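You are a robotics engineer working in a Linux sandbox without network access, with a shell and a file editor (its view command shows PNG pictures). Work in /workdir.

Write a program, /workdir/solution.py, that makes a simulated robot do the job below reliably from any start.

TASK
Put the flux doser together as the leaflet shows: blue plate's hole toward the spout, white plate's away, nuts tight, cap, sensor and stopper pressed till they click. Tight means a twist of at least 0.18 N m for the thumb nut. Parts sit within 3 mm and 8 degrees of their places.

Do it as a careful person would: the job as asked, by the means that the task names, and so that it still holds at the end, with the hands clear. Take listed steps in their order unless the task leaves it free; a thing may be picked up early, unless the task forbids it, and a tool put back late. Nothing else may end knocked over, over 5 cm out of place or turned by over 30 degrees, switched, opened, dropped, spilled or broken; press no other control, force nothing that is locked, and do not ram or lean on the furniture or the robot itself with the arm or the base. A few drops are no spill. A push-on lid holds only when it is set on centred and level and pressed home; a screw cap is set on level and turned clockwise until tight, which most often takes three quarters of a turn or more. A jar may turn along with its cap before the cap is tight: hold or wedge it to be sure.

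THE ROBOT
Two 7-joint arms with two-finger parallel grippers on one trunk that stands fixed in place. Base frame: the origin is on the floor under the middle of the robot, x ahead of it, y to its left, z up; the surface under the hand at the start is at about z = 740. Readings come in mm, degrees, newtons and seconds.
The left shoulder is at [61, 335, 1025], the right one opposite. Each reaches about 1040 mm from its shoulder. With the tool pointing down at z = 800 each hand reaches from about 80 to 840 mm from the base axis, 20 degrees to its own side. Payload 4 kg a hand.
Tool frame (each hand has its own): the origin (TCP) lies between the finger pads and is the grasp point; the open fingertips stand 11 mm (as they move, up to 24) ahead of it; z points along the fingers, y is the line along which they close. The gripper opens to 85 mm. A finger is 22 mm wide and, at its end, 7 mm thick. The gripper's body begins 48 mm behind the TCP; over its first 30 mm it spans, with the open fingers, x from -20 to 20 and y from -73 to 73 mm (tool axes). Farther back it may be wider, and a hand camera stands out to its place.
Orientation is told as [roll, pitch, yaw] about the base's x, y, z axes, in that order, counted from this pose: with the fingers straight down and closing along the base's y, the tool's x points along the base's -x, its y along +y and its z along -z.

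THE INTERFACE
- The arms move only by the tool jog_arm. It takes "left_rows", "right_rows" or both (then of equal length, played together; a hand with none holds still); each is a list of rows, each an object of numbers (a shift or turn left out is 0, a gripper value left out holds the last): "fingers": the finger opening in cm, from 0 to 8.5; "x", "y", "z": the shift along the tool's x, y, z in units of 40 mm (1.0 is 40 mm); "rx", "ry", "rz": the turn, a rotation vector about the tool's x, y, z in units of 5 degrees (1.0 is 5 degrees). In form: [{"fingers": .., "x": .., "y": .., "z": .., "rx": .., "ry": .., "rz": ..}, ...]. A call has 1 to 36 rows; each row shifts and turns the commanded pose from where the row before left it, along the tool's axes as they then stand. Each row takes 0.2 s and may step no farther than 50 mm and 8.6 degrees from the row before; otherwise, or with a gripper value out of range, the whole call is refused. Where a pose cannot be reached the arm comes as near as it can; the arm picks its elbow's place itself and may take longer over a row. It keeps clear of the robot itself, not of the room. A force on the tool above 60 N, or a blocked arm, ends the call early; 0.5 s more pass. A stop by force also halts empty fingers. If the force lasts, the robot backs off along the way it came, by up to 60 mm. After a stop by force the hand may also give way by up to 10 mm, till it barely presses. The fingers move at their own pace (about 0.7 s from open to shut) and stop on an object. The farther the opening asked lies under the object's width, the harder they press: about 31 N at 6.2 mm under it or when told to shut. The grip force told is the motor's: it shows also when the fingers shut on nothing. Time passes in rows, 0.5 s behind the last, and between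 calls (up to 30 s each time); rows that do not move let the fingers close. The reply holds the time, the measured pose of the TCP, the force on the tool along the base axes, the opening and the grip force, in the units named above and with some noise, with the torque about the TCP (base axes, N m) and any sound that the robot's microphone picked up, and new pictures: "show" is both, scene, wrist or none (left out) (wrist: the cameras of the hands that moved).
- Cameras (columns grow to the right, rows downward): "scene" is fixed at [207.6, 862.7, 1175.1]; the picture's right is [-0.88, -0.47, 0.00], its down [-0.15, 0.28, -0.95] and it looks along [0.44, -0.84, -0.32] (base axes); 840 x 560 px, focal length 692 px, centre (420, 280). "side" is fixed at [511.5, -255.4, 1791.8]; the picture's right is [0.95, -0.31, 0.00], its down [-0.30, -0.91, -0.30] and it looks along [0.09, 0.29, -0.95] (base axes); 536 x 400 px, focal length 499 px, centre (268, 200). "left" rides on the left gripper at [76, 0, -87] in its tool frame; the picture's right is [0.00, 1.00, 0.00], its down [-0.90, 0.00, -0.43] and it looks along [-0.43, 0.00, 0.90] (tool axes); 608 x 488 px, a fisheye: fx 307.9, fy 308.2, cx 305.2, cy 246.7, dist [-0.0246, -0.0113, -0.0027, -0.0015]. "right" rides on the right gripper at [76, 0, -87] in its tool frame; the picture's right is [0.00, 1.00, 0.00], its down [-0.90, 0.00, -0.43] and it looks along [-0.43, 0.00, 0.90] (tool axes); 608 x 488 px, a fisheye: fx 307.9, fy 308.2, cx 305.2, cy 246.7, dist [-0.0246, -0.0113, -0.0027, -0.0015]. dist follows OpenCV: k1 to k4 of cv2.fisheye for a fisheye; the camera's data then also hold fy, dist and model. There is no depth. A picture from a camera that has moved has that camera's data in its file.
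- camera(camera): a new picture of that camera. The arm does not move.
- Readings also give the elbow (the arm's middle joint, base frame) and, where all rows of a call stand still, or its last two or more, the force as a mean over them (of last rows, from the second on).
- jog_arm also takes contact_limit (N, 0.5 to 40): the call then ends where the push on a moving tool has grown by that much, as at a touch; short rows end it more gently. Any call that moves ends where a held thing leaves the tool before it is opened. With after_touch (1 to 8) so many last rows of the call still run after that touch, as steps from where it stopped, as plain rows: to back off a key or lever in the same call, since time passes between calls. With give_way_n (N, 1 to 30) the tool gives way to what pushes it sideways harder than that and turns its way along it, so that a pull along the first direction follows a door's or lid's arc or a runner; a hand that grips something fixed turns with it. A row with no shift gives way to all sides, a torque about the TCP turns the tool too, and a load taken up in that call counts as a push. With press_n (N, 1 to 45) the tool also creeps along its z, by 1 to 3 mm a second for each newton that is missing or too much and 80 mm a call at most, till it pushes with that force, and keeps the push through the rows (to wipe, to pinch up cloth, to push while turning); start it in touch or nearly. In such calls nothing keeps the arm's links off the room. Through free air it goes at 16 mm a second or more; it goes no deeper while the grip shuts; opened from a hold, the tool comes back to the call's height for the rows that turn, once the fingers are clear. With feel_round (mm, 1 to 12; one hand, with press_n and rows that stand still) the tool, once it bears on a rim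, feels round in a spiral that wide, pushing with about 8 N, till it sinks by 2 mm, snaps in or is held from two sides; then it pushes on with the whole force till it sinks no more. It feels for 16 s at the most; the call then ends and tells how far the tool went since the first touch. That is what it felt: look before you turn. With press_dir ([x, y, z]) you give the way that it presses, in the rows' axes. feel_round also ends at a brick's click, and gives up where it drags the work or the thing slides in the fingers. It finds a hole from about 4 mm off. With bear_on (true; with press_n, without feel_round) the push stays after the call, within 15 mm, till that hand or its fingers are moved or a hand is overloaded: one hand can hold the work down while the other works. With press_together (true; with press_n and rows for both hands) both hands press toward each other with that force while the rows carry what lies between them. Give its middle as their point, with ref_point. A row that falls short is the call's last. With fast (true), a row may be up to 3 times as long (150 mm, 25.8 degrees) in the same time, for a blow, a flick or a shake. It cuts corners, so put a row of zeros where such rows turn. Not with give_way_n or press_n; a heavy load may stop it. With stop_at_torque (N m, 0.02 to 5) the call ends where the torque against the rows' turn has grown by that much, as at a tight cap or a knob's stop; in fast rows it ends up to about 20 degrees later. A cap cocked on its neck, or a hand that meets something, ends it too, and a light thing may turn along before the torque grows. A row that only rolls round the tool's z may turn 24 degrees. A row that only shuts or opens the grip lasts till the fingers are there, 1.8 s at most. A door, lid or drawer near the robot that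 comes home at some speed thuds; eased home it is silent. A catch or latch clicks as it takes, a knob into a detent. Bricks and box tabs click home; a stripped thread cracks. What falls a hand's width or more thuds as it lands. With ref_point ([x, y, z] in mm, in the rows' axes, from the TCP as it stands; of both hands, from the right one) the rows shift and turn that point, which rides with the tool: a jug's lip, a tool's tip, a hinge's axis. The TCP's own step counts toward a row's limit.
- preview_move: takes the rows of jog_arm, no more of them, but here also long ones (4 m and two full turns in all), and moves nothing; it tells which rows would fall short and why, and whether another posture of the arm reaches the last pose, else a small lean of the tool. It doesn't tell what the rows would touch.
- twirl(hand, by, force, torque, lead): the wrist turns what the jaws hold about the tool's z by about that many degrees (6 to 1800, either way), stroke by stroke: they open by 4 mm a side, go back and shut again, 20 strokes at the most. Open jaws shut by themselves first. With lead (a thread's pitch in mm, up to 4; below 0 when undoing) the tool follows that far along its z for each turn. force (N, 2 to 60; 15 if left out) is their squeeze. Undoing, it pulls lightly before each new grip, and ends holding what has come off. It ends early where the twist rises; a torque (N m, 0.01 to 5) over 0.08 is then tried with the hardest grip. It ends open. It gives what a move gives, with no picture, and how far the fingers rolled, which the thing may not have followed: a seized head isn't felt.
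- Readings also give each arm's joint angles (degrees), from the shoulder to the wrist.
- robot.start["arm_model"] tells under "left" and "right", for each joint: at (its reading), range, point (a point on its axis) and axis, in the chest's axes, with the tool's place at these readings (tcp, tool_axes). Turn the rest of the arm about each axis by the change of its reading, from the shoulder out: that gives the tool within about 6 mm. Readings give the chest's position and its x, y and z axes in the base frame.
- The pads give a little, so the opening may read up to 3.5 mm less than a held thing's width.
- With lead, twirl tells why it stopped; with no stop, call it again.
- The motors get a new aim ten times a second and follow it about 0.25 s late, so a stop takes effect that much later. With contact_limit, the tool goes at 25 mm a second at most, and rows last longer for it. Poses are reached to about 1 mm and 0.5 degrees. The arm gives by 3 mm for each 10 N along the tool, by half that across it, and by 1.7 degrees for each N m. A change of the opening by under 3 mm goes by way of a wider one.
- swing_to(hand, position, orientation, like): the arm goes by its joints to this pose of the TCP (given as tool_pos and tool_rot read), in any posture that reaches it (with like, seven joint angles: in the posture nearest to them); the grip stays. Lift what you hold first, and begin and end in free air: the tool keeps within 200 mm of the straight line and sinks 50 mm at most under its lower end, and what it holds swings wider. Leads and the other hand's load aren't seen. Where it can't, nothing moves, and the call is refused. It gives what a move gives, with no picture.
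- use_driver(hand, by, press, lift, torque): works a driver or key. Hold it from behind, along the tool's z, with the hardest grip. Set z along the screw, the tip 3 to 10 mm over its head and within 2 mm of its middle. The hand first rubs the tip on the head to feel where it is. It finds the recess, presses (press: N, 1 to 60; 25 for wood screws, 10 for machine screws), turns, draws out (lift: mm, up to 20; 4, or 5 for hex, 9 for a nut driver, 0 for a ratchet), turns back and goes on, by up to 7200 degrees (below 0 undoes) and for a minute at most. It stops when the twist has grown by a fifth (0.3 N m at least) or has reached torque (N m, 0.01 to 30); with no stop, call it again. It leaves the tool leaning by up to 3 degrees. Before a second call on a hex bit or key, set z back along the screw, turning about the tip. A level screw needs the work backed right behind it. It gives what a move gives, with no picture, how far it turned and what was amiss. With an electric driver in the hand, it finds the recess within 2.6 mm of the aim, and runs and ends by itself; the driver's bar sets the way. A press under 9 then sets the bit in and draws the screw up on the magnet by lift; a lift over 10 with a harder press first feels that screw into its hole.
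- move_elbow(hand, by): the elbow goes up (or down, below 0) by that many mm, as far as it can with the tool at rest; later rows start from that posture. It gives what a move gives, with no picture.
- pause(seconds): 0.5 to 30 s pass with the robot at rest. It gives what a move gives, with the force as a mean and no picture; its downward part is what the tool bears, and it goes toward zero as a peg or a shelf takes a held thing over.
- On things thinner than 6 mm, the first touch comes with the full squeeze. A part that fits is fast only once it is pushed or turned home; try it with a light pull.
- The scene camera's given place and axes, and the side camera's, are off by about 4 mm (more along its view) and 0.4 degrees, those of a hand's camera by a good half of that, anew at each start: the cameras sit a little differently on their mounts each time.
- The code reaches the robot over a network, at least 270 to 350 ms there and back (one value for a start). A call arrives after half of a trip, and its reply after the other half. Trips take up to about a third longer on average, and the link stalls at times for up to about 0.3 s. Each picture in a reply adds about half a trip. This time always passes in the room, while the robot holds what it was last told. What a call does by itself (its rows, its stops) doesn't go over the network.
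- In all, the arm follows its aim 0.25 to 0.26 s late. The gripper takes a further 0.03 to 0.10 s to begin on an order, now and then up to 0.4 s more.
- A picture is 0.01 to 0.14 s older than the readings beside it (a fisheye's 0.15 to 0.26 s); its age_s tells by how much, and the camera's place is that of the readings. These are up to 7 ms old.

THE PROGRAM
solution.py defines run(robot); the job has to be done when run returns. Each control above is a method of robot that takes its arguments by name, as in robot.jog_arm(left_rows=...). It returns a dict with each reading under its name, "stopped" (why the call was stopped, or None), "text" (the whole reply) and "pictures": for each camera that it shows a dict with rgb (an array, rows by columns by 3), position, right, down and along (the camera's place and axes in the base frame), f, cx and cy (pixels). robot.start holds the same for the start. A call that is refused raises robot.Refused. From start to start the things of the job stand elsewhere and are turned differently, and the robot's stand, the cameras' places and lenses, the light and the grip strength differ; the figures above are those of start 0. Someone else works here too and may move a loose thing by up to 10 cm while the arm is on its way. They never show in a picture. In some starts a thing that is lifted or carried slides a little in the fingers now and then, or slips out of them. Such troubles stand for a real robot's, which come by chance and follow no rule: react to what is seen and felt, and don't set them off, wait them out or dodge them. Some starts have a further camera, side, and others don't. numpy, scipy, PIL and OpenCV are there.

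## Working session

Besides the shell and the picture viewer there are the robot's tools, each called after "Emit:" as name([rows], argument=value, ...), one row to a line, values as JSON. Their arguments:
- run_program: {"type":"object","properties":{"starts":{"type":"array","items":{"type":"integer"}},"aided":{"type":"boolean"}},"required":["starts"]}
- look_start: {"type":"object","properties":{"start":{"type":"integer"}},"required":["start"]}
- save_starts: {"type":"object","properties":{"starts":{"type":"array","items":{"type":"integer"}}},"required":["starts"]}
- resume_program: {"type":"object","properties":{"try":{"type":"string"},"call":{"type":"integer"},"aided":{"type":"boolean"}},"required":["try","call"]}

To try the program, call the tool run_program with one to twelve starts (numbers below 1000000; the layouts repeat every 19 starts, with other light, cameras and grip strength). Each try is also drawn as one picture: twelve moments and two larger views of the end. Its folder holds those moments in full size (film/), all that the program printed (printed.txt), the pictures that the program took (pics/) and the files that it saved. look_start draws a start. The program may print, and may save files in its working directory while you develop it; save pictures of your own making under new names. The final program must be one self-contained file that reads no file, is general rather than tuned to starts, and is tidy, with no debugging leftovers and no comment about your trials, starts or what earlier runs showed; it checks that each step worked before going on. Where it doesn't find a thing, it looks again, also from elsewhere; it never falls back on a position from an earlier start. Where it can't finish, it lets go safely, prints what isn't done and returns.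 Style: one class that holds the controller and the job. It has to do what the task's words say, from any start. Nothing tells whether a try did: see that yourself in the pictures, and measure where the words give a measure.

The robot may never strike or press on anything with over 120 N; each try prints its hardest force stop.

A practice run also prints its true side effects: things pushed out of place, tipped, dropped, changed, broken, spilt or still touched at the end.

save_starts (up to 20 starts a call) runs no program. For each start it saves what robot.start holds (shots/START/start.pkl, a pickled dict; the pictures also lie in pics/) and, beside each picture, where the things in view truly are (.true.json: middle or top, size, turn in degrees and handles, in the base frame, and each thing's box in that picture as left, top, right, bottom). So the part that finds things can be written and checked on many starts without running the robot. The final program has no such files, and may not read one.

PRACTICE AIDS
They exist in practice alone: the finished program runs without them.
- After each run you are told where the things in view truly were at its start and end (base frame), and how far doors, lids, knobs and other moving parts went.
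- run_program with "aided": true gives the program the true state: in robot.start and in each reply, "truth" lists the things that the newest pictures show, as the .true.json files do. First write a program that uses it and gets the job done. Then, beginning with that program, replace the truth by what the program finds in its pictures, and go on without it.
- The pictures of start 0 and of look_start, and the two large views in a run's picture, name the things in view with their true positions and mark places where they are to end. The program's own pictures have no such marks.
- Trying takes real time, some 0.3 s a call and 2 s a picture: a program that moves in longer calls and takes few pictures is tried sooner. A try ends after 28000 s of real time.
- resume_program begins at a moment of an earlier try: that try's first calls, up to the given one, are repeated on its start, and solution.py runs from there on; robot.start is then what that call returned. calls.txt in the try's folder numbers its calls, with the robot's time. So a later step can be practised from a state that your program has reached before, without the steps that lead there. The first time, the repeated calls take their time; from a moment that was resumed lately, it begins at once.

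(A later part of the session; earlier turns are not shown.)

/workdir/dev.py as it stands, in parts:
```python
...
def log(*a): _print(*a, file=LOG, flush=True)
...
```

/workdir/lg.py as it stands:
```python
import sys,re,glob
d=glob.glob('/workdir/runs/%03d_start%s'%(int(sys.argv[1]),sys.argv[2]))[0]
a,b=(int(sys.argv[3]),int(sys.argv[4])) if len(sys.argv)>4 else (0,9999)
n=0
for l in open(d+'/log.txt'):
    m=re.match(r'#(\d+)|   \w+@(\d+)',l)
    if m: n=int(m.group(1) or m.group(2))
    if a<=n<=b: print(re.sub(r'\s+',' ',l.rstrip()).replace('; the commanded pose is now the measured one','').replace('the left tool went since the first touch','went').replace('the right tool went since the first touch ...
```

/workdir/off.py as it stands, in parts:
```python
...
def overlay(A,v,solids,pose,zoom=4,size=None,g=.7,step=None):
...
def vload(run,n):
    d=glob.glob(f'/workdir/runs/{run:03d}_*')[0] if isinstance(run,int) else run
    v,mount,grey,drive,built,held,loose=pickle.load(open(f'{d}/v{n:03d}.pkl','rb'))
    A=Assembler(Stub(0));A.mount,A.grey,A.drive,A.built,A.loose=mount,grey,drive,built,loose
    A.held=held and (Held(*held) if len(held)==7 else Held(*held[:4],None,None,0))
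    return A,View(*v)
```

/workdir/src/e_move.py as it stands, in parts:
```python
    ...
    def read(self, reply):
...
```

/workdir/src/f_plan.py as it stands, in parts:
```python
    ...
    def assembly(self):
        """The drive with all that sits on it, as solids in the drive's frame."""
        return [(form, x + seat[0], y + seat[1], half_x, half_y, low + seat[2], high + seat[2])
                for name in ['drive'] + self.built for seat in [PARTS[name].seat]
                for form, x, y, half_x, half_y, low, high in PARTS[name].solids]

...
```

```bash
cd /workdir && python3 lg.py 14 58 138 145 | cut -c1-190; echo; grep CHECKP runs/014_start62/log.txt | tr '\n' ';'; echo; python3 lg.py 14 62 137 195 | cut -c1-190; for s in 60 64; do echo; grep -E "rque=" runs/014_start$s/log.txt | cut -c1-190; done
```

```text
#138 437 jog r rows=12 516.1 -95.8 960.7 / 0.1 -0.1 -150.5 w26.0
 held@139 moved [ 0.32 0.68 -0.07] [0. 0. 0.] shares 0.68 0.68 TRUE first nut off [-1. 0.1 -0.2] tilt 1 own tilt 0.2
 drive@139 True [-0.18 0.21] -0.02 shares 0.56 0.56 off [-0.6 1.1
 home [ 513.51 -95. 930.93 0. 0.1 -150.31]
#140 441 jog r rows=9 imit=7 514.5 -94.6 937.0 / 0.1 -0.1 -150.5 w26.0 TOUCH 8
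#141 443 jog r rows=4 513.7 -95.4 937.0 / 0.1 -0.1 -150.6 w36.6
#142 446 jog r rows=7 514.1 -95.2 936.5 / 0.3 0.0 -9.3 w36.6
#143 450 jog r rows=13 rque=0.12 514.5 -94.7 936.2 / -0.1 0.5 -122.6 w25.3 stopped in row 8 (right hand): the torque grew by the amount asked
#144 452 jog r rows=4 514.3 -94.9 960.7 / 0.0 0.5 -122.6 w35.5
 drive@145 True [ 0. -0.08] -0.11 shares 0.59 0.59 off [-0.6 1.2
 seated@145 0.78 col 0.65 TRUE first nut off [-0.5 0.4 5.6] tilt 0
CHECKPOINT first nut True 145 cpu 2
== pick second nut 0.1 right [ 0. 0. 28.7 0. 0. 0. ] at [ 347.57 -252.78 740. ] tilt 0

CHECKPOINT survey True 44 cpu 43;CHECKPOINT blue plate True 56 cpu 1;CHECKPOINT wheel True 66 cpu 1;CHECKPOINT housing True 77 cpu 1;CHECKPOINT white plate True 86 cpu 1;CHECKPOINT stirrer True 95 cpu 1;CHECKPOINT cap True 105 cpu 1;CHECKPOINT barrel True 115 cpu 1;CHECKPOINT holder True 124 cpu 2;CHECKPOINT first nut True 142 cpu 2;CHECKPOINT second nut True 156 cpu 1;CHECKPOINT tighten_nuts True 191 cpu 26;CHECKPOINT stopper True 201 cpu 2;CHECKPOINT sensor True 212 cpu 3;CHECKPOINT withdraw True 214 cpu 0;
#137 403 jog r rows=11 508.7 10.0 935.2 / -0.1 0.0 -26.8 w35.5
#138 408 jog r rows=12 rque=0.12 509.7 10.0 935.4 / -0.3 -0.2 98.2 F 2.5 0.7 2.2 T 0.05 -0.05 -0.01 w25.6
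#139 412 jog r rows=11 509.1 10.5 935.4 / 0.2 0.1 -26.6 w35.9
#140 414 jog r rows=12 rque=0.12 509.3 10.9 935.2 / 0.3 0.1 -26.8 w26.0 stopped in row 2 (right hand): the torque grew by the amount asked
#141 415 jog r rows=4 509.2 11.3 961.2 / 0.3 0.1 -26.8 w36.5
 drive@142 True [0.59 0.09] -0.09 shares 0.58 0.58 off [0.8 1.1 1.
 seated@142 0.73 col 0.61 TRUE first nut off [0.9 1. 3.6] tilt 0
CHECKPOINT first nut True 142 cpu 2
== pick second nut 0.9 right [ 0. 0. 28.7 0. 0. 0. ] at [ 534.56 -306.04 740. ] tilt 0
#143 421 jog r rows=17 379.8 -398.4 1078.1 / -0.2 0.0 -44.8 w36.5
#144 426 swi r 379.9 -400.6 1080.3 / -0.1 0.0 -45.2 w36.5
#145 432 jog r rows=23 534.7 -304.2 834.6 / -0.1 -0.1 -179.7 w44.3
 close@146 [0.28 0.32] 0.0 score 0.77 TRUE second nut off [ 0.2 0.7 -0.4] tilt 0
#147 436 jog r rows=8 imit=5 534.3 -306.0 767.2 / 0.0 0.2 179.9 w44.3
#148 437 jog r rows=1 535.2 -306.0 767.7 / 0.0 0.3 179.9 w25.1
#149 441 jog r rows=16 596.0 42.4 958.5 / 0.0 0.2 -144.6 w25.1
 held@150 moved [-0.32 0.2 -0.04] [-0. -0. 0.] shares 0.69 0.69 TRUE second nut off [ 0.5 0.2 -0.2] tilt 2 own tilt 0.1
 drive@150 True [-0.14 0.16] -0.09 shares 0.59 0.59 off [0.9 0.9 1.
 home [ 593.63 42.43 930.66 0. 0.3 -144.53]
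#151 445 jog r rows=8 imit=7 594.4 42.6 936.6 / 0.0 0.2 -144.6 w25.1 TOUCH 8
#152 447 jog r rows=4 592.3 42.2 936.9 / 0.0 0.2 -144.6 w36.3
#153 450 jog r rows=7 592.0 42.4 937.8 / 0.3 0.0 -3.4 w36.3
#154 454 jog r rows=14 rque=0.12 593.7 42.9 937.7 / 0.1 0.0 -66.9 w25.6 stopped in row 5 (right hand): the torque grew by the amount asked
#155 456 jog r rows=4 593.6 42.2 962.9 / 0.1 0.0 -66.9 w35.1
 drive@156 True [ 0.18 -0.58] 0.12 shares 0.62 0.62 off [0.8 0.5 1.
 seated@156 0.78 col 0.64 TRUE second nut off [0.7 0.6 5.6] tilt 0
CHECKPOINT second nut True 156 cpu 1
#157 461 jog r rows=19 376.7 -399.1 1076.8 / -0.2 -0.1 -45.2 w35.1
#158 466 jog l rows=20 595.4 41.7 966.4 / 0.0 0.0 151.0 w38.4
 drive@159 True [-0.66 0.7 ] -0.12 shares 0.54 0.54 off [ 1.4 -0.2
#160 469 jog l rows=4 imit=6 592.2 41.9 932.5 / -0.1 0.0 151.0 w38.4
#161 532 twi l by=900 rque=0.26 lead=1.0 594.3 42.1 931.6 / 0.2 -0.5 -19.3 w38.2 fingers rolled: 890.0 | strokes: 6
#162 605 twi l by=900 rque=0.26 lead=1.0 593.8 42.5 927.9 / 0.5 -0.4 -19.2 w38.2 fingers rolled: 900.0 | strokes: 6
#163 661 twi l by=900 rque=0.26 lead=1.0 593.7 42.5 927.5 / -0.3 -0.7 -19.5 w38.2 fingers rolled: 534.0 | strokes: 5 | stopped: the twist at the wrist rose to the torque asked for
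#164 663 jog l rows=5 594.3 42.2 965.9 / -0.3 -0.7 -19.5 w48.2
#165 669 jog l rows=27 508.0 10.4 966.9 / 0.0 0.1 144.1 w38.0
 drive@166 True [0.59 0.45] -0.26 shares 0.49 0.5 off [ 0.8 -0.6
#167 682 jog l rows=4 imit=6 509.1 10.8 931.5 / 0.0 0.1 144.1 w38.0
#168 714 twi l by=900 rque=0.26 lead=1.0 509.9 10.7 931.4 / 0.4 0.4 110.4 w38.0 fingers rolled: 274.0 | strokes: 4 | stopped: the twist at the wrist rose to the torque asked for
#169 716 jog l rows=5 509.6 10.1 965.3 / 0.4 0.5 110.4 w48.0
#170 719 jog l rows=11 593.5 44.3 967.9 / 0.0 -0.2 151.3 w38.1
 drive@171 True [-0.38 0.06] -0.13 shares 0.54 0.54 off [ 1.2 -0.7
#172 723 jog l rows=5 imit=6 593.9 42.8 933.4 / -0.1 -0.2 151.3 w38.1
#173 734 twi l by=900 rque=0.26 lead=1.0 593.7 42.6 933.7 / -0.1 -0.2 149.3 w39.1 fingers rolled: 1.0 | strokes: 2 | stopped: the twist at the wrist rose to the torque asked for
#174 736 jog l rows=5 594.0 41.8 964.0 / -0.1 -0.2 149.3 w49.8
 drive@175 True [ 0.2 -0.03] 0.00 shares 0.55 0.55 off [ 1. -0.7
 holder tilt -2.15 TRUE holder off [ 0.7 -0.1 1. ] tilt 3 TRUE first nut off [ 1.3 -0.1 3.6] tilt 0 TRUE second nut off [ 0.8 -0.2 -0.4] tilt 0
#176 739 jog l rows=4 593.3 42.1 968.3 / -0.1 -0.3 151.2 w37.7
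 drive@177 True [-0.26 0.18] 0.01 shares 0.54 0.54 off [ 1.3 -0.8
#178 743 jog l rows=5 imit=6 592.7 43.6 933.3 / 0.2 0.2 151.2 w37.7
#179 755 twi l by=-378.4750142096169 rque=0.26 lead=-1.0 593.2 43.2 933.9 / 0.3 0.0 163.4 w39.0 fingers rolled: -2.0 | strokes: 2 | stopped: the twist at the wrist rose to the torque asked f
#180 757 jog l rows=5 592.9 42.3 965.4 / 0.3 0.1 163.4 w49.4
#181 760 jog l rows=8 509.8 11.1 968.0 / -0.1 -0.2 144.2 w38.7
 drive@182 True [ 0.37 -0.39] -0.20 shares 0.51 0.51 off [ 0.9 -0.4
#183 774 jog l rows=5 imit=6 508.1 11.1 932.1 / -0.1 -0.3 144.3 w38.7
#184 819 twi l by=900 rque=0.26 lead=1.0 510.2 10.6 932.0 / -0.3 -0.2 -116.1 w38.1 fingers rolled: 250.0 | strokes: 5 | stopped: the twist at the wrist rose to the torque asked for
#185 821 jog l rows=5 510.5 10.5 966.4 / -0.2 -0.2 -116.1 w48.0
#186 826 jog l rows=18 592.7 42.9 965.9 / -0.2 -0.3 151.3 w38.0
 drive@187 True [-0.24 0.38] 0.14 shares 0.56 0.56 off [ 1.1 -0.8
#188 830 jog l rows=4 imit=6 592.9 42.3 932.0 / 0.3 -0.1 151.3 w38.0
#189 842 twi l by=900 rque=0.26 lead=1.0 593.3 43.0 932.7 / 0.2 -0.1 148.9 w39.0 fingers rolled: 1.0 | strokes: 2 | stopped: the twist at the wrist rose to the torque asked for
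#190 844 jog l rows=5 594.0 43.3 964.8 / 0.2 0.0 148.9 w48.8
 drive@191 True [-0.17 0.07] 0.10 shares 0.55 0.55 off [ 1.3 -0.9
 holder tilt -1.48 TRUE holder off [ 1. -0.3 1. ] tilt 2 TRUE first nut off [ 1.5 -0.3 2.6] tilt 0 TRUE second nut off [ 1.1 -0.5 -0.4] tilt 0
CHECKPOINT tighten_nuts True 191 cpu 26
== pick stopper 13.4 left [ 3.37 0. 41. 0. 8. 0. ] at [738.98 18.01 740. ] tilt 0
#192 849 jog l rows=14 735.1 19.1 845.4 / -0.3 8.0 -164.7 w33.5
 close@193 [-0.25 0.27] 0.0 score 0.77 TRUE stopper off [ 0.3 -0.3 0.3] tilt 0
#194 853 jog l rows=7 imit=5 735.0 16.3 781.4 / 0.2 7.8 -165.1 w33.5
#195 855 jog l rows=1 734.7 16.4 781.4 / 0.2 7.9 -165.1 w15.6

#147 440 jog l rows=15 rque=0.12 655.5 2.1 936.6 / -0.3 -0.2 4.1 F 2.0 -2.0 1.5 T 0.01 -0.01 0.03 w25.9 
#149 453 jog l rows=14 rque=0.12 655.0 2.0 934.6 / -0.3 -0.1 4.1 w25.1 
#151 465 jog l rows=14 rque=0.12 656.8 2.0 934.6 / -0.1 -0.1 4.2 F 4.4 -2.2 -0.2 T -0.12 -0.08 0.05 w25.3 
#153 478 jog l rows=14 rque=0.12 657.0 2.0 934.0 / -0.1 0.0 4.1 F 3.3 -0.2 0.3 T -0.02 -0.06 -0.03 w25.3 
#155 491 jog l rows=14 rque=0.12 656.3 1.9 933.4 / -0.1 -0.4 4.2 F 3.1 -1.4 0.2 T 0.0 -0.12 0.01 w24.9 
#157 503 jog l rows=14 rque=0.12 655.6 1.9 932.4 / -0.2 0.2 4.4 F -1.2 -0.7 3.2 T -0.07 -0.02 -0.02 w25.7 
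#159 515 jog l rows=11 rque=0.12 655.6 1.6 931.9 / -0.3 0.2 74.6 F 1.3 -2.4 1.6 T 0.0 0.03 0.05 w26.0 
#172 553 jog r rows=14 rque=0.12 570.9 31.3 937.1 / 0.4 0.2 79.0 F -2.0 -1.9 -0.4 T -0.06 -0.03 0.0 w24.9 
#174 564 jog r rows=13 rque=0.12 571.0 31.8 935.7 / 0.2 0.2 79.0 F -2.0 -2.3 2.3 T -0.08 -0.01 0.0 w25.8 
#176 575 jog r rows=13 rque=0.12 570.9 31.6 935.3 / 0.2 0.2 79.2 F 1.7 -2.1 2.4 T -0.01 0.0 -0.01 w25.1 
#178 586 jog r rows=13 rque=0.12 571.1 32.1 933.4 / 0.1 0.1 79.4 w26.1 
#180 596 jog r rows=13 rque=0.12 570.7 31.8 932.6 / 0.1 -0.3 79.2 w25.2 
#182 605 jog r rows=13 rque=0.12 571.5 31.9 933.5 / -0.2 -0.2 -138.7 w25.9 stopped in row 8 (right hand): the torque grew by the amount asked; the commanded pose is now the measured one
#189 689 twi l by=900 rque=0.26 lead=1.0 571.1 32.2 931.3 / 0.4 0.2 78.3 w38.1 fingers rolled: 836.0 | strokes: 7 | stopped: the twist at the wrist rose to the torque asked for
#194 738 twi l by=900 rque=0.26 lead=1.0 655.6 1.9 931.6 / -0.2 0.2 79.5 w38.4 fingers rolled: 233.0 | strokes: 6 | stopped: the twist at the wrist rose to the torque asked for
#199 760 twi l by=900 rque=0.26 lead=1.0 569.6 33.3 932.4 / -0.1 -0.1 135.3 w39.3 fingers rolled: 2.0 | strokes: 2 | stopped: the twist at the wrist rose to the torque asked for

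#128 380 jog r rows=14 rque=0.12 589.9 46.7 936.5 / 0.1 0.0 75.4 F 2.0 -3.0 1.3 T -0.07 -0.03 0.03 w25.5 
#130 393 jog r rows=14 rque=0.12 589.9 46.4 935.5 / -0.1 0.2 75.5 F 1.2 -3.4 0.7 T 0.01 0.03 0.0 w24.9 
#132 404 jog r rows=13 rque=0.12 590.1 46.6 934.4 / 0.1 0.2 75.3 F 0.0 -4.1 0.7 T -0.05 -0.02 -0.01 w25.8 
#134 416 jog r rows=14 rque=0.12 590.0 46.4 934.3 / 0.0 0.0 75.1 F 1.2 -2.7 0.1 T 0.0 0.05 0.01 w25.0 
#136 427 jog r rows=13 rque=0.12 590.1 47.1 933.7 / 0.0 0.0 75.3 F 3.4 -1.3 -0.9 T -0.01 -0.06 -0.03 w25.9 
#138 439 jog r rows=14 rque=0.12 589.9 46.5 932.8 / 0.1 -0.2 75.0 F 1.8 -3.0 1.3 T 0.0 -0.01 -0.01 w25.8 
#140 451 jog r rows=14 rque=0.12 590.0 47.5 930.7 / -0.1 0.1 75.0 F 4.7 -0.2 -0.3 T 0.03 -0.06 -0.04 w25.3 
#152 483 jog r rows=13 rque=0.12 506.5 12.4 935.3 / -0.2 0.0 98.7 w25.6 
#154 493 jog r rows=12 rque=0.12 506.6 12.9 936.3 / -0.1 -0.1 98.7 F 1.3 -4.5 1.7 T -0.11 -0.02 0.0 w25.9 
#156 502 jog r rows=12 rque=0.12 506.4 12.7 934.7 / -0.1 0.3 98.7 F -0.4 -4.4 0.5 T -0.05 -0.01 0.01 w26.0 
#158 511 jog r rows=12 rque=0.12 506.4 12.7 933.8 / -0.3 0.2 98.7 F -0.6 -5.0 0.7 T -0.11 0.01 0.04 w25.3 
#160 522 jog r rows=12 rque=0.12 506.4 12.8 933.3 / -0.1 0.3 98.7 F -0.8 -4.7 0.1 T -0.11 0.06 0.02 w25.3 
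#162 532 jog r rows=12 rque=0.12 506.7 12.8 932.3 / -0.2 0.1 122.7 w25.7 stopped in row 12 (right hand): the torque grew by the amount asked; the commanded pose is now the measured one
#170 625 twi l by=900 rque=0.26 lead=1.0 506.8 13.8 933.2 / 0.1 -0.3 45.3 w39.5 fingers rolled: 818.0 | strokes: 7 | stopped: the twist at the wrist rose to the torque asked for
#175 685 twi l by=900 rque=0.26 lead=1.0 590.2 46.6 932.7 / -0.3 -0.2 136.2 w39.6 fingers rolled: 245.0 | strokes: 6 | stopped: the twist at the wrist rose to the torque asked for
#180 739 twi l by=900 rque=0.26 lead=1.0 506.6 14.1 933.4 / 0.1 0.2 101.8 w39.7 fingers rolled: 204.0 | strokes: 7 | stopped: the twist at the wrist rose to the torque asked for
#185 763 twi l by=900 rque=0.26 lead=1.0 589.9 46.9 932.5 / 0.0 0.1 177.3 w39.6 fingers rolled: 27.0 | strokes: 2 | stopped: the twist at the wrist rose to the torque asked for
```

```bash
cd /workdir && grep -hE "drive@|detect@|!!" runs/014_start59/log.txt | head -40 | cut -c1-120; for s in 58 60 62 64; do grep -hE "drive@" runs/014_start$s/log.txt | head -30 | sed -E 's/.*shares ([0-9.]+) ([0-9.]+).*/\2/' | tr '\n' ' '; echo; done; grep -h "holder tilt" runs/013*/log.txt runs/014_start6*/log.txt | sed -E 's/TRUE [a-z ]+ off//g' | cut -c1-130
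```

```text
   detect@44 blue plate 0 0.85 [424.56  58.12] TRUE blue plate off [ 0.4  0.9 -0.2] tilt 0
   detect@44 wheel 0 0.75 [650.04 348.52] TRUE wheel off [ 1.   1.5 -0.2] tilt 0
   detect@44 housing 0 0.79 [612.26 -64.21] TRUE housing off [ 0.7  0.2 -0.2] tilt 0
   detect@44 white plate 0 0.64 [381.76 164.43] TRUE white plate off [0.2 0.6 0. ] tilt 0
   detect@44 stirrer 0 0.75 [518.32 282.63] TRUE stirrer off [0.7 0.4 0. ] tilt 0
   detect@44 cap 0 0.76 [404.5  276.48] TRUE cap off [ 0.5  0.5 -1. ] tilt 0
   detect@44 holder 0 0.83 [ 573.79 -226.26] TRUE holder off [0.1 0.7 0. ] tilt 0
   detect@44 first nut 0 0.82 [ 395.79 -222.79] TRUE first nut off [ 0.2  0.8 -0.4] tilt 0
   detect@44 second nut 0 0.81 [ 435.99 -150.56] TRUE second nut off [ 0.   0.6 -0.4] tilt 0
   detect@44 stopper 0 0.83 [681.08 142.94] TRUE stopper off [-0.1  0.1  0.3] tilt 0
   detect@44 sensor 0 0.51 [ 392.1  -118.38] TRUE sensor off [0.9 0.4 0.2] tilt 0
   detect@44 barrel 0 0.66 [496.01 -74.1 ] TRUE barrel off [-0.   0.1 -0.5] tilt 0
!! Trouble: the fingers missed the blue plate.
   detect@51 blue plate 0 0.93 [360.64   5.11] TRUE blue plate off [ 0.4  0.9 -0.2] tilt 0
   drive@57 True [0.32 0.21] -0.30 shares 0.79 0.79  off [0.3 0.  1.
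   drive@62 True [-0.24 -0.16] 0.32 shares 0.82 0.82  off [0.5 0.2 1.
   drive@68 True [-0.38 -0.02] -0.03 shares 0.7 0.7  off [0.9 0.2 1.
   drive@71 True [-0.16 -0.05] -0.01 shares 0.76 0.76  off [1.1 0.3 1.
   drive@77 True [0.42 0.08] -0.03 shares 0.75 0.75  off [0.6 0.2 1.
   drive@80 True [-0.21  0.22] 0.03 shares 0.72 0.72  off [ 0.9 -0.  
   drive@86 True [ 0.25 -0.3 ] 0.14 shares 0.57 0.57  off [0.6 0.3 1.
   drive@89 True [ 0.11 -0.44] -0.18 shares 0.74 0.74  off [0.5 0.7 1.
   drive@95 True [-0.32  0.61] 0.09 shares 0.49 0.49  off [0.8 0.1 1.
   drive@98 True [-0.21  0.01] -0.06 shares 0.53 0.53  off [1.  0.1 1.
   drive@104 True [0.72 0.34] -0.09 shares 0.56 0.56  off [ 0.3 -0.3 
   drive@108 True [-0.16  0.04] -0.08 shares 0.62 0.62  off [ 0.5 -0.3 
   drive@114 True [0.15 0.18] 0.02 shares 0.55 0.55  off [ 0.3 -0.5 
   drive@117 True [-0.78 -0.44] 0.09 shares 0.65 0.65  off [ 1.1 -0.  
   drive@124 False [0. 0.] 0.00 shares 0.0 0.0  off [ 1.1 -0.  
!! Trouble: the drive is not where it was.
   drive@127 False [0. 0.] 0.00 shares 0.12 0.13  off [ 1.1 -0.  
   drive@129 False [0. 0.] 0.00 shares 0.12 0.12  off [ 1.1 -0.  
   detect@129 drive 0 0.11 [453.67 -23.27] TRUE drive off [116.3 126.3   1.5] tilt 0
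!! Trouble: the drive is nowhere to be seen.
   drive@132 False [0. 0.] 0.00 shares 0.08 0.08  off [ 1.1 -0.  
   drive@134 False [0. 0.] 0.00 shares 0.1 0.11  off [ 1.1 -0.  
   detect@134 drive 0 0.13 [716.97 179.01] TRUE drive off [-147.   -76.     1.5] tilt 0
!! Trouble: the drive is nowhere to be seen.
   drive@137 False [0. 0.] 0.00 shares 0.11 0.11  off [ 1.1 -0.  
   drive@139 False [0. 0.] 0.00 shares 0.11 0.11  off [ 1.1 -0.  
0.85 0.75 0.67 0.67 0.69 0.65 0.73 0.58 0.61 0.51 0.5 0.61 0.53 0.58 0.61 0.58 0.56 0.59 0.48 0.46 0.53 0.47 0.47 0.49 0.48 0.49 0.48 0.48 0.47 0.48 
0.85 0.78 0.65 0.72 0.72 0.68 0.64 0.68 0.59 0.62 0.67 0.71 0.6 0.7 0.92 0.69 0.73 0.63 0.62 0.63 0.68 0.7 0.73 0.78 0.66 0.66 0.63 0.63 
0.88 0.75 0.63 0.68 0.67 0.7 0.89 0.78 0.54 0.58 0.55 0.61 0.62 0.63 0.65 0.58 0.74 0.58 0.59 0.62 0.54 0.5 0.54 0.55 0.54 0.51 0.56 0.55 0.55 0.7 
0.83 0.8 0.58 0.64 0.69 0.68 0.74 0.65 0.69 0.68 0.58 0.61 0.61 0.64 0.73 0.69 0.65 0.59 0.64 0.63 0.62 0.65 0.6 0.62 0.64 0.56 0.53 0.58 0.54 
   holder tilt -0.03651673812518428  [-0.6 -0.6  0.1] tilt 0  [ 0.1 -0.1 -0.4] tilt 0  [ 0.   0.1 -0.4] tilt 0
   holder tilt -2.4837043934233907  [-3.2  2.2  0. ] tilt 0  [-3.6  4.7 -0.4] tilt 0  [-1.7  0.7 -0.4] tilt 0
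   holder tilt -2.6539766607626274  [-3.2  2.2  0. ] tilt 0  [-3.6  4.7 -0.4] tilt 0  [-1.7 -0.3 -0.4] tilt 0
   holder tilt -2.369051958170205  [-3.2  2.2  0. ] tilt 0  [-3.6  4.7 -0.4] tilt 0  [-1.7 -0.3 -0.4] tilt 0
   holder tilt 0.05820115065675865  [-0.4  1.7  0. ] tilt 0  [-0.6  0.9  0.6] tilt 0  [-0.8  0.9 -0.4] tilt 0
   holder tilt -0.10047002023395399  [ 0.7 -0.2  0. ] tilt 0  [ 0.4  0.7 -0.4] tilt 0  [ 0.6 -0.1 -0.4] tilt 0
   holder tilt -0.5201730230758348  [-0.4  0.3  0.1] tilt 0  [-0.6  0.2 -0.4] tilt 0  [-0.3 -0.7 -0.4] tilt 0
   holder tilt -0.5433002230833149  [-0.6 -0.4  0.1] tilt 0  [-1.  -0.6 -0.4] tilt 0  [ 0.4 -0.6 -0.4] tilt 0
   holder tilt 0.26  [ 0.5 -1.3  0.1] tilt 0  [ 0.3 -0.6 -0.4] tilt 0  [ 0.1 -0.8 -0.4] tilt 0
   holder tilt -2.15  [ 0.7 -0.1  1. ] tilt 3  [ 1.3 -0.1  3.6] tilt 0  [ 0.8 -0.2 -0.4] tilt 0
   holder tilt -1.48  [ 1.  -0.3  1. ] tilt 2  [ 1.5 -0.3  2.6] tilt 0  [ 1.1 -0.5 -0.4] tilt 0
   holder tilt -0.34  [ 0.2 -0.6  0.1] tilt 0  [ 0.6 -0.1 -0.4] tilt 0  [ 0.1 -0.4 -0.4] tilt 0
```

```bash
cd /workdir && cat > t16.py <<'EOF'
from off import *
import sys
d='/workdir/runs/014_start59'
ns=[int(x) for x in re.findall(r'drive@(\d+)',open(d+'/log.txt').read())]
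ims=[]
for n in (ns[12],ns[14],ns[15],ns[16]):
    A,v=vload(d,n); ims.append(overlay(A,v,A.assembly(),A.drive,None,500))
cv2.imwrite('/tmp/a.png',np.vstack([np.hstack(ims[:2]),np.hstack(ims[2:])])[...,::-1])
EOF
python3 t16.py
```

```text
(no output)
```

View /tmp/a.png

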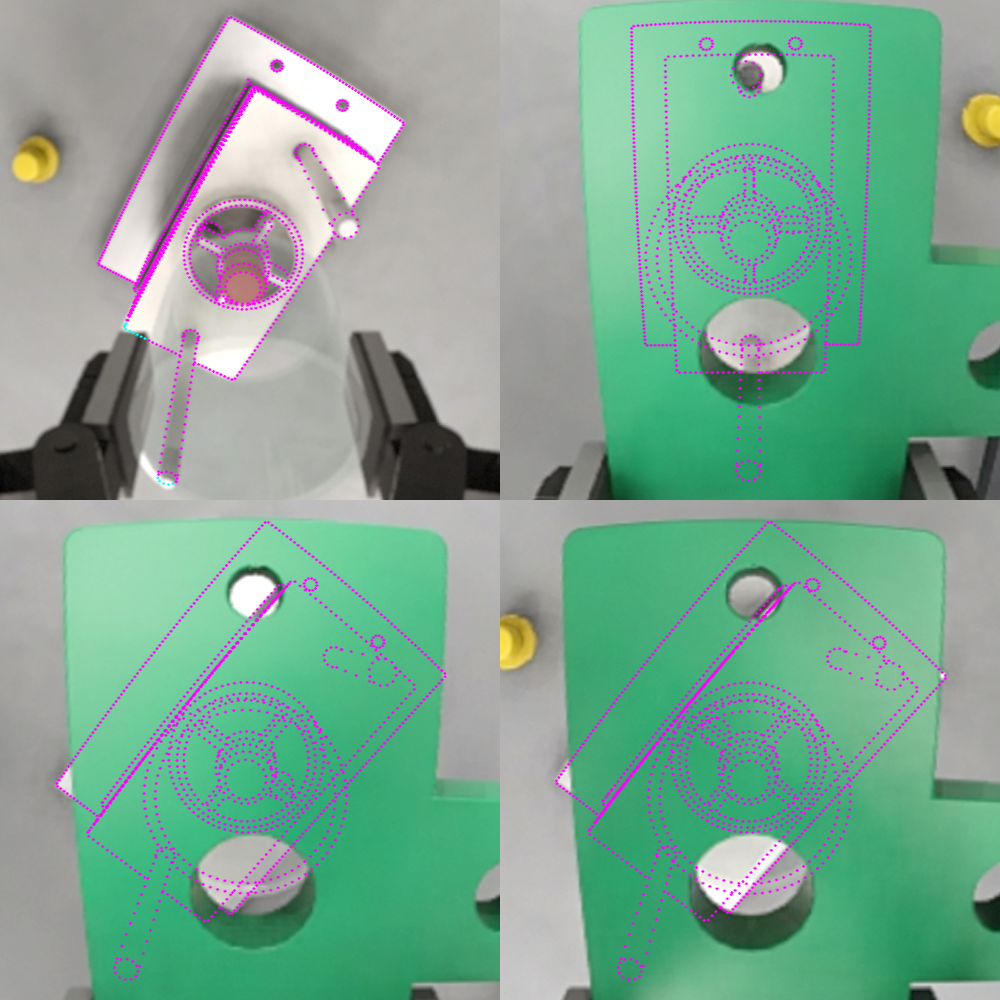

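```bash
cd /workdir && grep -v "detect@44" runs/014_start53/log.txt | sed -n '38,175p' | sed -E 's/; the commanded pose is now the measured one//; s/ +/ /g; s/TRUE //' | cut -c1-230
```

```text
#53 159 jog l rows=17 404.8 181.3 965.4 / 0.3 0.2 31.8 w85.0 
 detect@54 housing 0 0.67 [378.84 164.47] housing off [ 1.2 0.5 -0.2] tilt 0
CHECKPOINT housing True 54 cpu 2
######## topple sensor
== pick sensor 0.1 left [ 0. 0. 48.1 0. 0. 0. ] at [646.65 257.08 740. ] tilt 0
#55 167 jog l rows=23 647.6 257.1 851.4 / 0.0 0.0 165.1 w35.6 
 close@56 [-1.34 0.32] -0.0 score 0.54 sensor off [2.7 0.6 0.2] tilt 0
#57 171 jog l rows=7 imit=5 645.6 257.7 786.2 / 0.0 0.0 165.1 w35.6 
#58 172 jog l rows=1 645.7 257.6 786.7 / 0.0 0.0 165.1 w17.7 
#59 178 jog l rows=24 419.6 -231.0 800.4 / -0.2 60.0 122.2 w17.7 q 39 59 -25 114 -8 -52 26 
#60 180 jog l rows=5 419.2 -232.0 861.3 / -0.2 60.0 122.2 w27.8 q 38 50 -27 115 -13 -44 28 
CHECKPOINT 60 True 60 cpu 1
#61 186 jog l rows=23 380.5 401.1 1080.9 / 0.2 -0.1 45.2 w27.8 
#62 190 swi l 379.7 399.7 1080.2 / 0.2 0.1 44.8 w27.8 
#63 193 jog r rows=9 440.8 -249.1 966.0 / 0.2 -0.1 -43.8 w85.2 
 detect@64 sensor 0 0.38 [ 431.33 -262.12] sensor off [ -2.3 7.1 -19.8] tilt 90
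 detect@64 sensor 90 0.65 [ 441.27 -279.03] sensor off [ 1.6 -1.2 0. ] tilt 90
== pick sensor 23.6 right [-19.55 0. 41.51 0. 65. 180. ] at [ 441.27 -279.03 748.99] tilt 89 to [ 440. -240. 740.] tilt 0
#65 199 jog r rows=10 422.7 -242.6 832.3 / 0.0 -25.3 -61.3 w36.1 
 close@66 [ 1.73 -1.3 ] -0.1 score 0.55 sensor off [-0.2 0. 0. ] tilt 90
#67 203 jog r rows=7 imit=5 423.1 -244.2 767.9 / -0.2 -24.9 -61.4 w35.8 
#68 204 jog r rows=1 423.1 -244.1 768.1 / -0.2 -24.8 -61.4 w17.7 
#69 209 jog r rows=19 435.1 -258.7 809.9 / -0.6 65.3 -105.2 w17.7 q -63 69 -42 119 -38 33 148 
 held@70 moved [-3.51 -0.35 2.99] [-0.03 -2.54 0. ] shares 0.37 0.61 sensor off [-0.1 -2.4 5.1] tilt 0 own tilt 2.4
#71 213 jog r rows=9 imit=3 434.2 -260.6 780.6 / 0.4 67.9 -104.7 w17.7 q -64 75 -41 117 -37 33 152 TOUCH 9 
#72 215 jog r rows=6 434.8 -261.8 844.0 / 0.4 67.8 -104.6 w27.5 q -65 66 -44 120 -38 36 146 
#73 221 jog r rows=17 461.6 -260.0 965.0 / -0.2 -0.1 -45.9 w84.9 
 detect@74 sensor 0 0.57 [ 438.71 -241.34] sensor off [1.3 0.3 0.2] tilt 0
 detect@74 sensor 90 0.10 [ 455.77 -268.22] sensor off [ 0.2 3.2 20. ] tilt 0
CHECKPOINT sensor True 74 cpu 3
######## topple stopper
== pick stopper 0.0 left [ 0. 0. 39.7 0. 0. 0. ] at [426.77 -12.15 740. ] tilt 0
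#75 224 jog r rows=9 379.7 -401.3 1078.8 / -0.1 0.2 -45.2 w84.9 
#76 229 jog l rows=18 427.0 -13.0 844.6 / -0.1 0.2 135.0 w34.4 
 close@77 [-0.05 0.41] 0.0 score 0.74 stopper off [1.3 0.7 0.3] tilt 0
#78 233 jog l rows=7 imit=5 426.1 -10.7 780.0 / -0.1 -0.3 135.0 w34.4 
#79 235 jog l rows=1 426.0 -10.7 779.9 / -0.1 -0.3 135.0 w15.8 
#80 240 jog l rows=21 674.7 249.7 799.9 / 0.0 59.8 172.0 w15.8 q 7 54 0 123 1 -58 0 
#81 242 jog l rows=5 674.3 250.0 859.2 / 0.0 59.8 172.0 w26.5 q 6 44 0 125 1 -49 0 
CHECKPOINT 60 True 81 cpu 0
#82 248 jog l rows=23 693.6 275.2 962.8 / -0.1 0.1 52.0 w84.6 
 detect@83 stopper 0 0.49 [736.95 258.27] stopper off [ 5.1 1.7 -2.7] tilt 109
 detect@83 stopper 107 0.67 [728.1 254.05] stopper off [1.1 0.2 0.6] tilt 109
 detect@83 stopper 67 0.45 [727.98 254.71] stopper off [ 1.4 0.3 -1.8] tilt 109
== pick stopper 14.0 left [-17.82 0. 13.29 180. 65. -0. ] at [728.1 254.05 755.75] tilt 106 to [667.37 251.62 748.01] tilt 67
#84 258 jog l rows=28 745.2 261.6 833.4 / -0.1 7.9 -155.8 w34.2 
 close@85 [-0.21 0.15] -0.3 score 0.46 stopper off [1.2 0.1 0.6] tilt 109
#86 262 jog l rows=7 imit=5 744.9 261.0 768.5 / -0.1 7.9 -156.3 w34.2 
#87 264 jog l rows=1 745.1 261.2 768.5 / 0.0 7.9 -156.3 w25.8 
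!! Trouble: the fingers missed the stopper.
#88 267 jog l rows=6 745.6 260.7 833.9 / -0.1 7.9 -156.3 w36.0 
#89 273 jog l rows=24 732.7 283.3 966.7 / 0.0 0.3 83.0 w85.3 
 detect@90 stopper 0 0.50 [735.45 262.89] stopper off [ 4.5 1.1 -2.7] tilt 108
 detect@90 stopper 107 0.63 [725.79 259.98] stopper off [0.6 0.5 0.6] tilt 108
 detect@90 stopper 67 0.52 [726.12 261.58] stopper off [ 0.4 0.9 -1.8] tilt 108
== pick stopper 10.4 left [-17.82 0. 13.29 180. 65. -0. ] at [725.79 259.98 755.75] tilt 106 to [667.37 251.62 748.01] tilt 67
#91 283 jog l rows=22 741.8 265.0 833.0 / 0.1 8.1 -165.9 w34.4 
 close@92 [0.16 0.19] 0.8 score 0.45 stopper off [0.5 0.2 0.6] tilt 108
#93 287 jog l rows=7 imit=5 742.0 265.3 769.6 / 0.2 8.2 -164.9 w34.4 
#94 289 jog l rows=1 741.9 265.3 769.6 / 0.2 8.2 -164.9 w25.5 
!! Trouble: the fingers missed the stopper.
#95 291 jog l rows=6 741.0 266.7 836.3 / 0.2 8.2 -164.9 w34.9 
#96 296 jog l rows=18 714.2 288.3 964.3 / 0.1 -0.1 113.8 w84.7 
 detect@97 stopper 0 0.41 [735.29 263.62] stopper off [ 4.7 1.4 -2.7] tilt 108
 detect@97 stopper 107 0.60 [725.55 260.89] stopper off [0.8 0.7 0.6] tilt 108
 detect@97 stopper 67 0.61 [726.26 262.18] stopper off [ 0.3 1. -1.8] tilt 108
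== pick stopper 9.1 left [-20.15 0. 31.08 0. 75. 180. ] at [726.26 262.18 748.01] tilt 67 to [666.93 255. 748.01] tilt 67
#98 308 jog l rows=17 746.3 265.4 843.9 / 0.1 7.8 -172.4 w34.1 
 close@99 [ 1.65 -0.37] 4.3 score 0.42 stopper off [-1.1 0.3 -1.8] tilt 108
#100 313 jog l rows=8 imit=5 748.0 266.2 778.0 / 0.2 7.8 -167.8 w34.1 
#101 314 jog l rows=1 748.5 266.3 778.8 / 0.2 7.9 -167.9 w14.2 
#102 317 jog l rows=10 688.5 254.3 808.1 / 0.1 7.7 -179.9 w14.2 
 held@103 moved [ 0.89 0.07 -0.83] [ 0. -9.24 -0. ] shares 0.12 0.44 stopper off [-6.4 -0.2 0.2] tilt 97 own tilt 76.4
#104 321 jog l rows=10 imit=3 682.3 255.0 780.3 / 0.2 17.3 -179.9 w14.2 TOUCH 10
#105 323 jog l rows=6 681.3 255.0 845.1 / 0.2 17.3 -179.9 w23.8 
#106 328 jog l rows=15 657.5 282.2 966.5 / 0.2 -0.2 112.3 w85.4 
 detect@107 stopper 0 0.39 [683.22 248.64] stopper off [-4.2 5.4 -2.7] tilt 108
 detect@107 stopper 107 0.61 [664.04 254.12] stopper off [0.9 0.2 0.6] tilt 108
 detect@107 stopper 67 0.63 [665.31 254.66] stopper off [ 0.2 0.7 -1.8] tilt 108
== pick stopper 24.5 left [-17.1 0. 33.99 0. 65. 180. ] at [665.31 254.66 748.01] tilt 67 to [665. 255. 740.] tilt 0
#108 334 jog l rows=14 689.4 252.1 841.5 / -0.1 -1.9 173.8 w33.9 
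 close@109 [25.9 -1.93] -178.1 score 0.38 stopper off [ 1.3 0.3 -1.8] tilt 108
!! Trouble: the stopper lies differently than it seemed.
#110 337 jog l rows=4 688.8 251.8 865.7 / -0.1 -1.8 173.8 w44.0 
== pick stopper 21.4 left [ -6.1 0. 39.67 0. -35. 0. ] at [691.21 252.73 748.01] tilt 67 to [695. 255. 740.] tilt 0
#111 342 jog l rows=10 656.9 255.1 834.4 / 0.0 32.1 175.8 w34.1 
 close@112 [-25.35 2.06] -178.5 score 0.45 stopper off [-0.4 -0.2 -1.8] tilt 108
!! Trouble: the stopper lies differently than it seemed.
CHECKPOINT stopper False 112 cpu 20
######## topple first nut
== pick first nut 0.1 left [ 0. 0. 28.7 0. 0. 0. ] at [ 450.14 -116.12 740. ] tilt 0
#113 348 jog l rows=19 451.8 -117.9 833.7 / 0.0 0.0 135.1 w44.3 
 close@114 [0.33 0.04] 0.0 score 0.72 first nut off [ 0.5 1.1 -0.4] tilt 0
#115 352 jog l rows=8 imit=5 450.4 -116.5 768.4 / 0.0 0.1 135.0 w44.3 
#116 354 jog l rows=1 450.6 -116.4 768.9 / 0.0 0.1 135.1 w25.6 
#117 358 jog l rows=13 420.3 -64.1 801.2 / -0.1 60.1 131.8 w25.6 q 66 59 26 140 7 -77 -23 
#118 360 jog l rows=5 421.0 -64.0 860.3 / 0.0 60.0 131.9 w35.6 q 68 47 29 141 12 -67 -22 
CHECKPOINT 60 True 118 cpu 0
#119 367 jog l rows=19 379.9 400.4 1081.7 / 0.0 -0.2 45.1 w35.6 
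#120 372 swi l 380.6 400.3 1080.5 / 0.3 0.2 45.1 w35.6 
#121 375 jog r rows=14 448.0 -76.8 966.3 / 0.1 0.2 -23.3 w84.9 
 detect@122 first nut 0 0.53 [427.64 -98.39] first nut off [2.4 1.4 2.6] tilt 47
 detect@122 first nut 90 0.35 [554.78 -3.86] first nut off [-124.1 -101.5 -1.9] tilt 47
 detect@122 first nut 180 0.50 [428.58 -99.48] first nut off [1.4 2.5 3.6] tilt 47
CHECKPOINT first nut True 122 cpu 1
######## topple cap
== pick cap 2.2 left [ 0. 0. 27.2 0. 0. 0. ] at [759.03 344.54 740. ] tilt 0
#123 381 jog r rows=14 379.7 -401.6 1078.2 / -0.1 -0.1 -44.8 w84.9 
#124 387 jog l rows=23 758.2 342.3 833.1 / 0.1 0.2 179.8 w35.6 
 close@125 [0.51 0.44] 0.0 score 0.87 cap off [ 0.5 0. -1. ] tilt 0
#126 391 jog l rows=8 imit=5 760.7 346.7 767.8 / 0.1 0.2 179.8 w35.6 
#127 392 jog l rows=1 760.7 347.0 768.4 / 0.1 0.3 179.8 w15.7 
#128 399 jog l rows=23 436.6 -5.9 801.7 / 0.2 59.9 138.1 w15.7 q 13 68 -37 143 -6 -84 36 
#129 401 jog l rows=5 437.6 -6.6 860.8 / 0.2 59.9 138.1 w25.5 q 9 56 -44 144 -14 -75 37 
CHECKPOINT 60 True 129 cpu 0
#130 404 jog l rows=19 436.5 9.5 861.2 / -6.0 56.8 130.6 w25.5 q -7 87 -85 145 -30 -91 87 left hand out of reach, approached as far as the arm can: row 3 (row 3: joint 4 at its end (1 is at the shoulder); short by 11.0 mm and 2.0 
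!! Trouble: the left hand was held up on its way.
#131 408 jog l rows=14 707.0 -118.5 917.0 / 66.9 50.1 -108.4 w35.6 q 21 99 -96 78 -4 -99 54 
#132 411 jog l rows=36 857.9 -64.5 945.6 / 69.9 26.9 -76.1 w35.6 q 43 90 -106 3 -3 -71 35 left hand out of reach, approached as far as the arm can: row 7 (row 7: joint 4 at its end (1 is at the shoulder); short by 19.0 mm and 5.0 
!! Trouble: the left hand was held up on its way.
#133 415 jog l rows=19 791.0 -134.6 775.9 / 48.5 65.9 -139.8 F -3.9 0.3 0.5 T 0.06 0.14 0.15 w45.8 q 16 105 -84 63 0 -68 65 stopped in row 13 (left hand): the force on the tool passed its limit at 66 N (the readings are from after
#134 426 jog l rows=31 375.3 411.6 1054.5 / -2.1 0.5 45.1 w48.2 
!! Trouble: the left hand was held up on its way.
#135 427 jog l rows=4 376.0 410.0 1079.9 / -2.1 0.5 45.1 w58.0 
#136 430 swi l 380.5 400.0 1080.4 / 0.0 0.0 45.1 w58.0 
#137 435 jog r rows=16 461.2 -15.4 963.4 / 0.1 0.0 -18.3 w84.9 
 detect@138 cap 0 0.62 [422.14 8.27] cap off [ 0.9 0.7 -1. ] tilt 180
 detect@138 cap 90 0.49 [421.89 15.88] cap off [ 1. 1.1 -0.8] tilt 180
 detect@138 cap 180 0.83 [421.85 8.34] cap off [1.2 0.7 0. ] tilt 180
== pick cap 42.8 left [-15.86 0. -8.68 180. -60. 180. ] at [421.85 8.34 755. ] tilt 180 to [440. 7.5 747.8] tilt 89
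#139 446 jog r rows=16 381.4 -402.3 1078.0 / 0.0 -0.2 -44.7 w84.9 
#140 450 jog l rows=16 425.2 23.2 828.0 / 0.2 60.0 75.2 w33.9 q -10 56 -24 107 -57 47 149 
 close@141 [ 1.13 -0.32] 0.0 score 0.80 cap off [0. 1. 0.] tilt 180
#142 454 jog l rows=7 imit=5 427.0 23.8 763.8 / 0.0 60.0 75.1 w33.9 q -10 65 -24 105 -58 44 156 
#143 455 jog l rows=1 427.0 23.9 763.6 / 0.1 60.0 75.1 w16.1 q -10 65 -24 105 -58 44 156 
#144 463 jog l rows=32 440.7 17.1 795.1 / 0.0 -30.0 -90.1 w16.1 
 held@145 moved [-2.12 -0.35 -0. ] [ 0. -0. 0.] shares 0.62 0.62 cap off [-0.3 2.3 0.2] tilt 90 own tilt 90.0
#146 466 jog l rows=11 imit=3 440.0 18.2 766.5 / 0.0 -30.0 -90.1 w16.1 TOUCH 11
```

```bash
cd /workdir && grep -h "^#130 " runs/014_start53/log.txt; grep -h "^#133 " runs/014_start53/log.txt; echo; for s in 53 54 55 56 57 61 63; do echo "-- $s"; grep -E "detect@" runs/014_start$s/log.txt | grep -v "@44" | sed -E 's/ +/ /g' | awk '{n=$1; k=$2; if($2=="first")k="nut"; t=$NF; if(n!=p){printf "%s %s true%s; ", n, k, t; p=n}}' | sed 's/detect//g'; echo; done
```

```text
#130 404 jog l rows=19 436.5 9.5 861.2 / -6.0 56.8 130.6 w25.5 q -7 87 -85 145 -30 -91 87 left hand out of reach, approached as far as the arm can: row 3 (row 3: joint 4 at its end (1 is at the shoulder); short by 11.0 mm and 2.0 degrees)
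#133 415 jog l rows=19 791.0 -134.6 775.9 / 48.5 65.9 -139.8 F -3.9 0.3 0.5 T 0.06 0.14 0.15 w45.8 q 16 105 -84 63 0 -68 65 stopped in row 13 (left hand): the force on the tool passed its limit at 66 N (the readings are from after the stop); the commanded pose is now the measured one

-- 53
@27 drive true0; @54 housing true0; @64 sensor true90; @74 sensor true0; @83 stopper true109; @90 stopper true108; @97 stopper true108; @107 stopper true108; @122 nut true47; @138 cap true180; @150 cap true90; 
-- 54
@54 housing true0; @131 stirrer true90; @136 stirrer true90; @141 stirrer true90; @146 stirrer true90; @153 stirrer true90; @155 stirrer true90; @182 stirrer true90; 
-- 55
@56 housing true0; @65 sensor true90; @92 sensor true0; @102 stopper true109; @112 stopper true66; @124 stopper true0; @152 nut true0; @160 cap true0; 
-- 56
@54 housing true0; @64 sensor true90; @74 sensor true0; @85 stopper true109; @94 stopper true109; @103 stopper true108; @112 stopper true108; @121 stopper true109; @136 nut true90; @160 barrel true90; @166 barrel true90; @172 stirrer true0; @180 stirrer true0; 
-- 57
@27 white true0; @54 housing true0; @64 sensor true90; @76 sensor true0; @78 sensor true0.00; @104 sensor true0; @114 stopper true109; @121 stopper true108; @134 stopper true109; @141 stopper true108; @148 stopper true108; @161 nut true180; @172 nut true90; @182 cap true88; @189 cap true87; @201 cap true88; @212 cap true90; @223 cap true90; @242 barrel true0; @251 stirrer true180; @259 stirrer true0; 
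-- 61
@27 drive true0; @54 housing true0; @67 sensor true90; @79 sensor true90; @89 sensor true0; @101 stopper true109; @108 stopper true109; @115 stopper true108; @122 stopper true108; @129 stopper true108; @144 nut true47; @153 cap true180; @166 cap true88; @179 cap true88; @189 cap true88; @200 cap true88; @231 barrel true0; @250 stirrer true0; 
-- 63
@54 housing true0; @63 sensor true90; @75 sensor true0; @83 stopper true0; @91 nut true47; @102 cap true90; @112 cap true90; @124 cap true88; 
```

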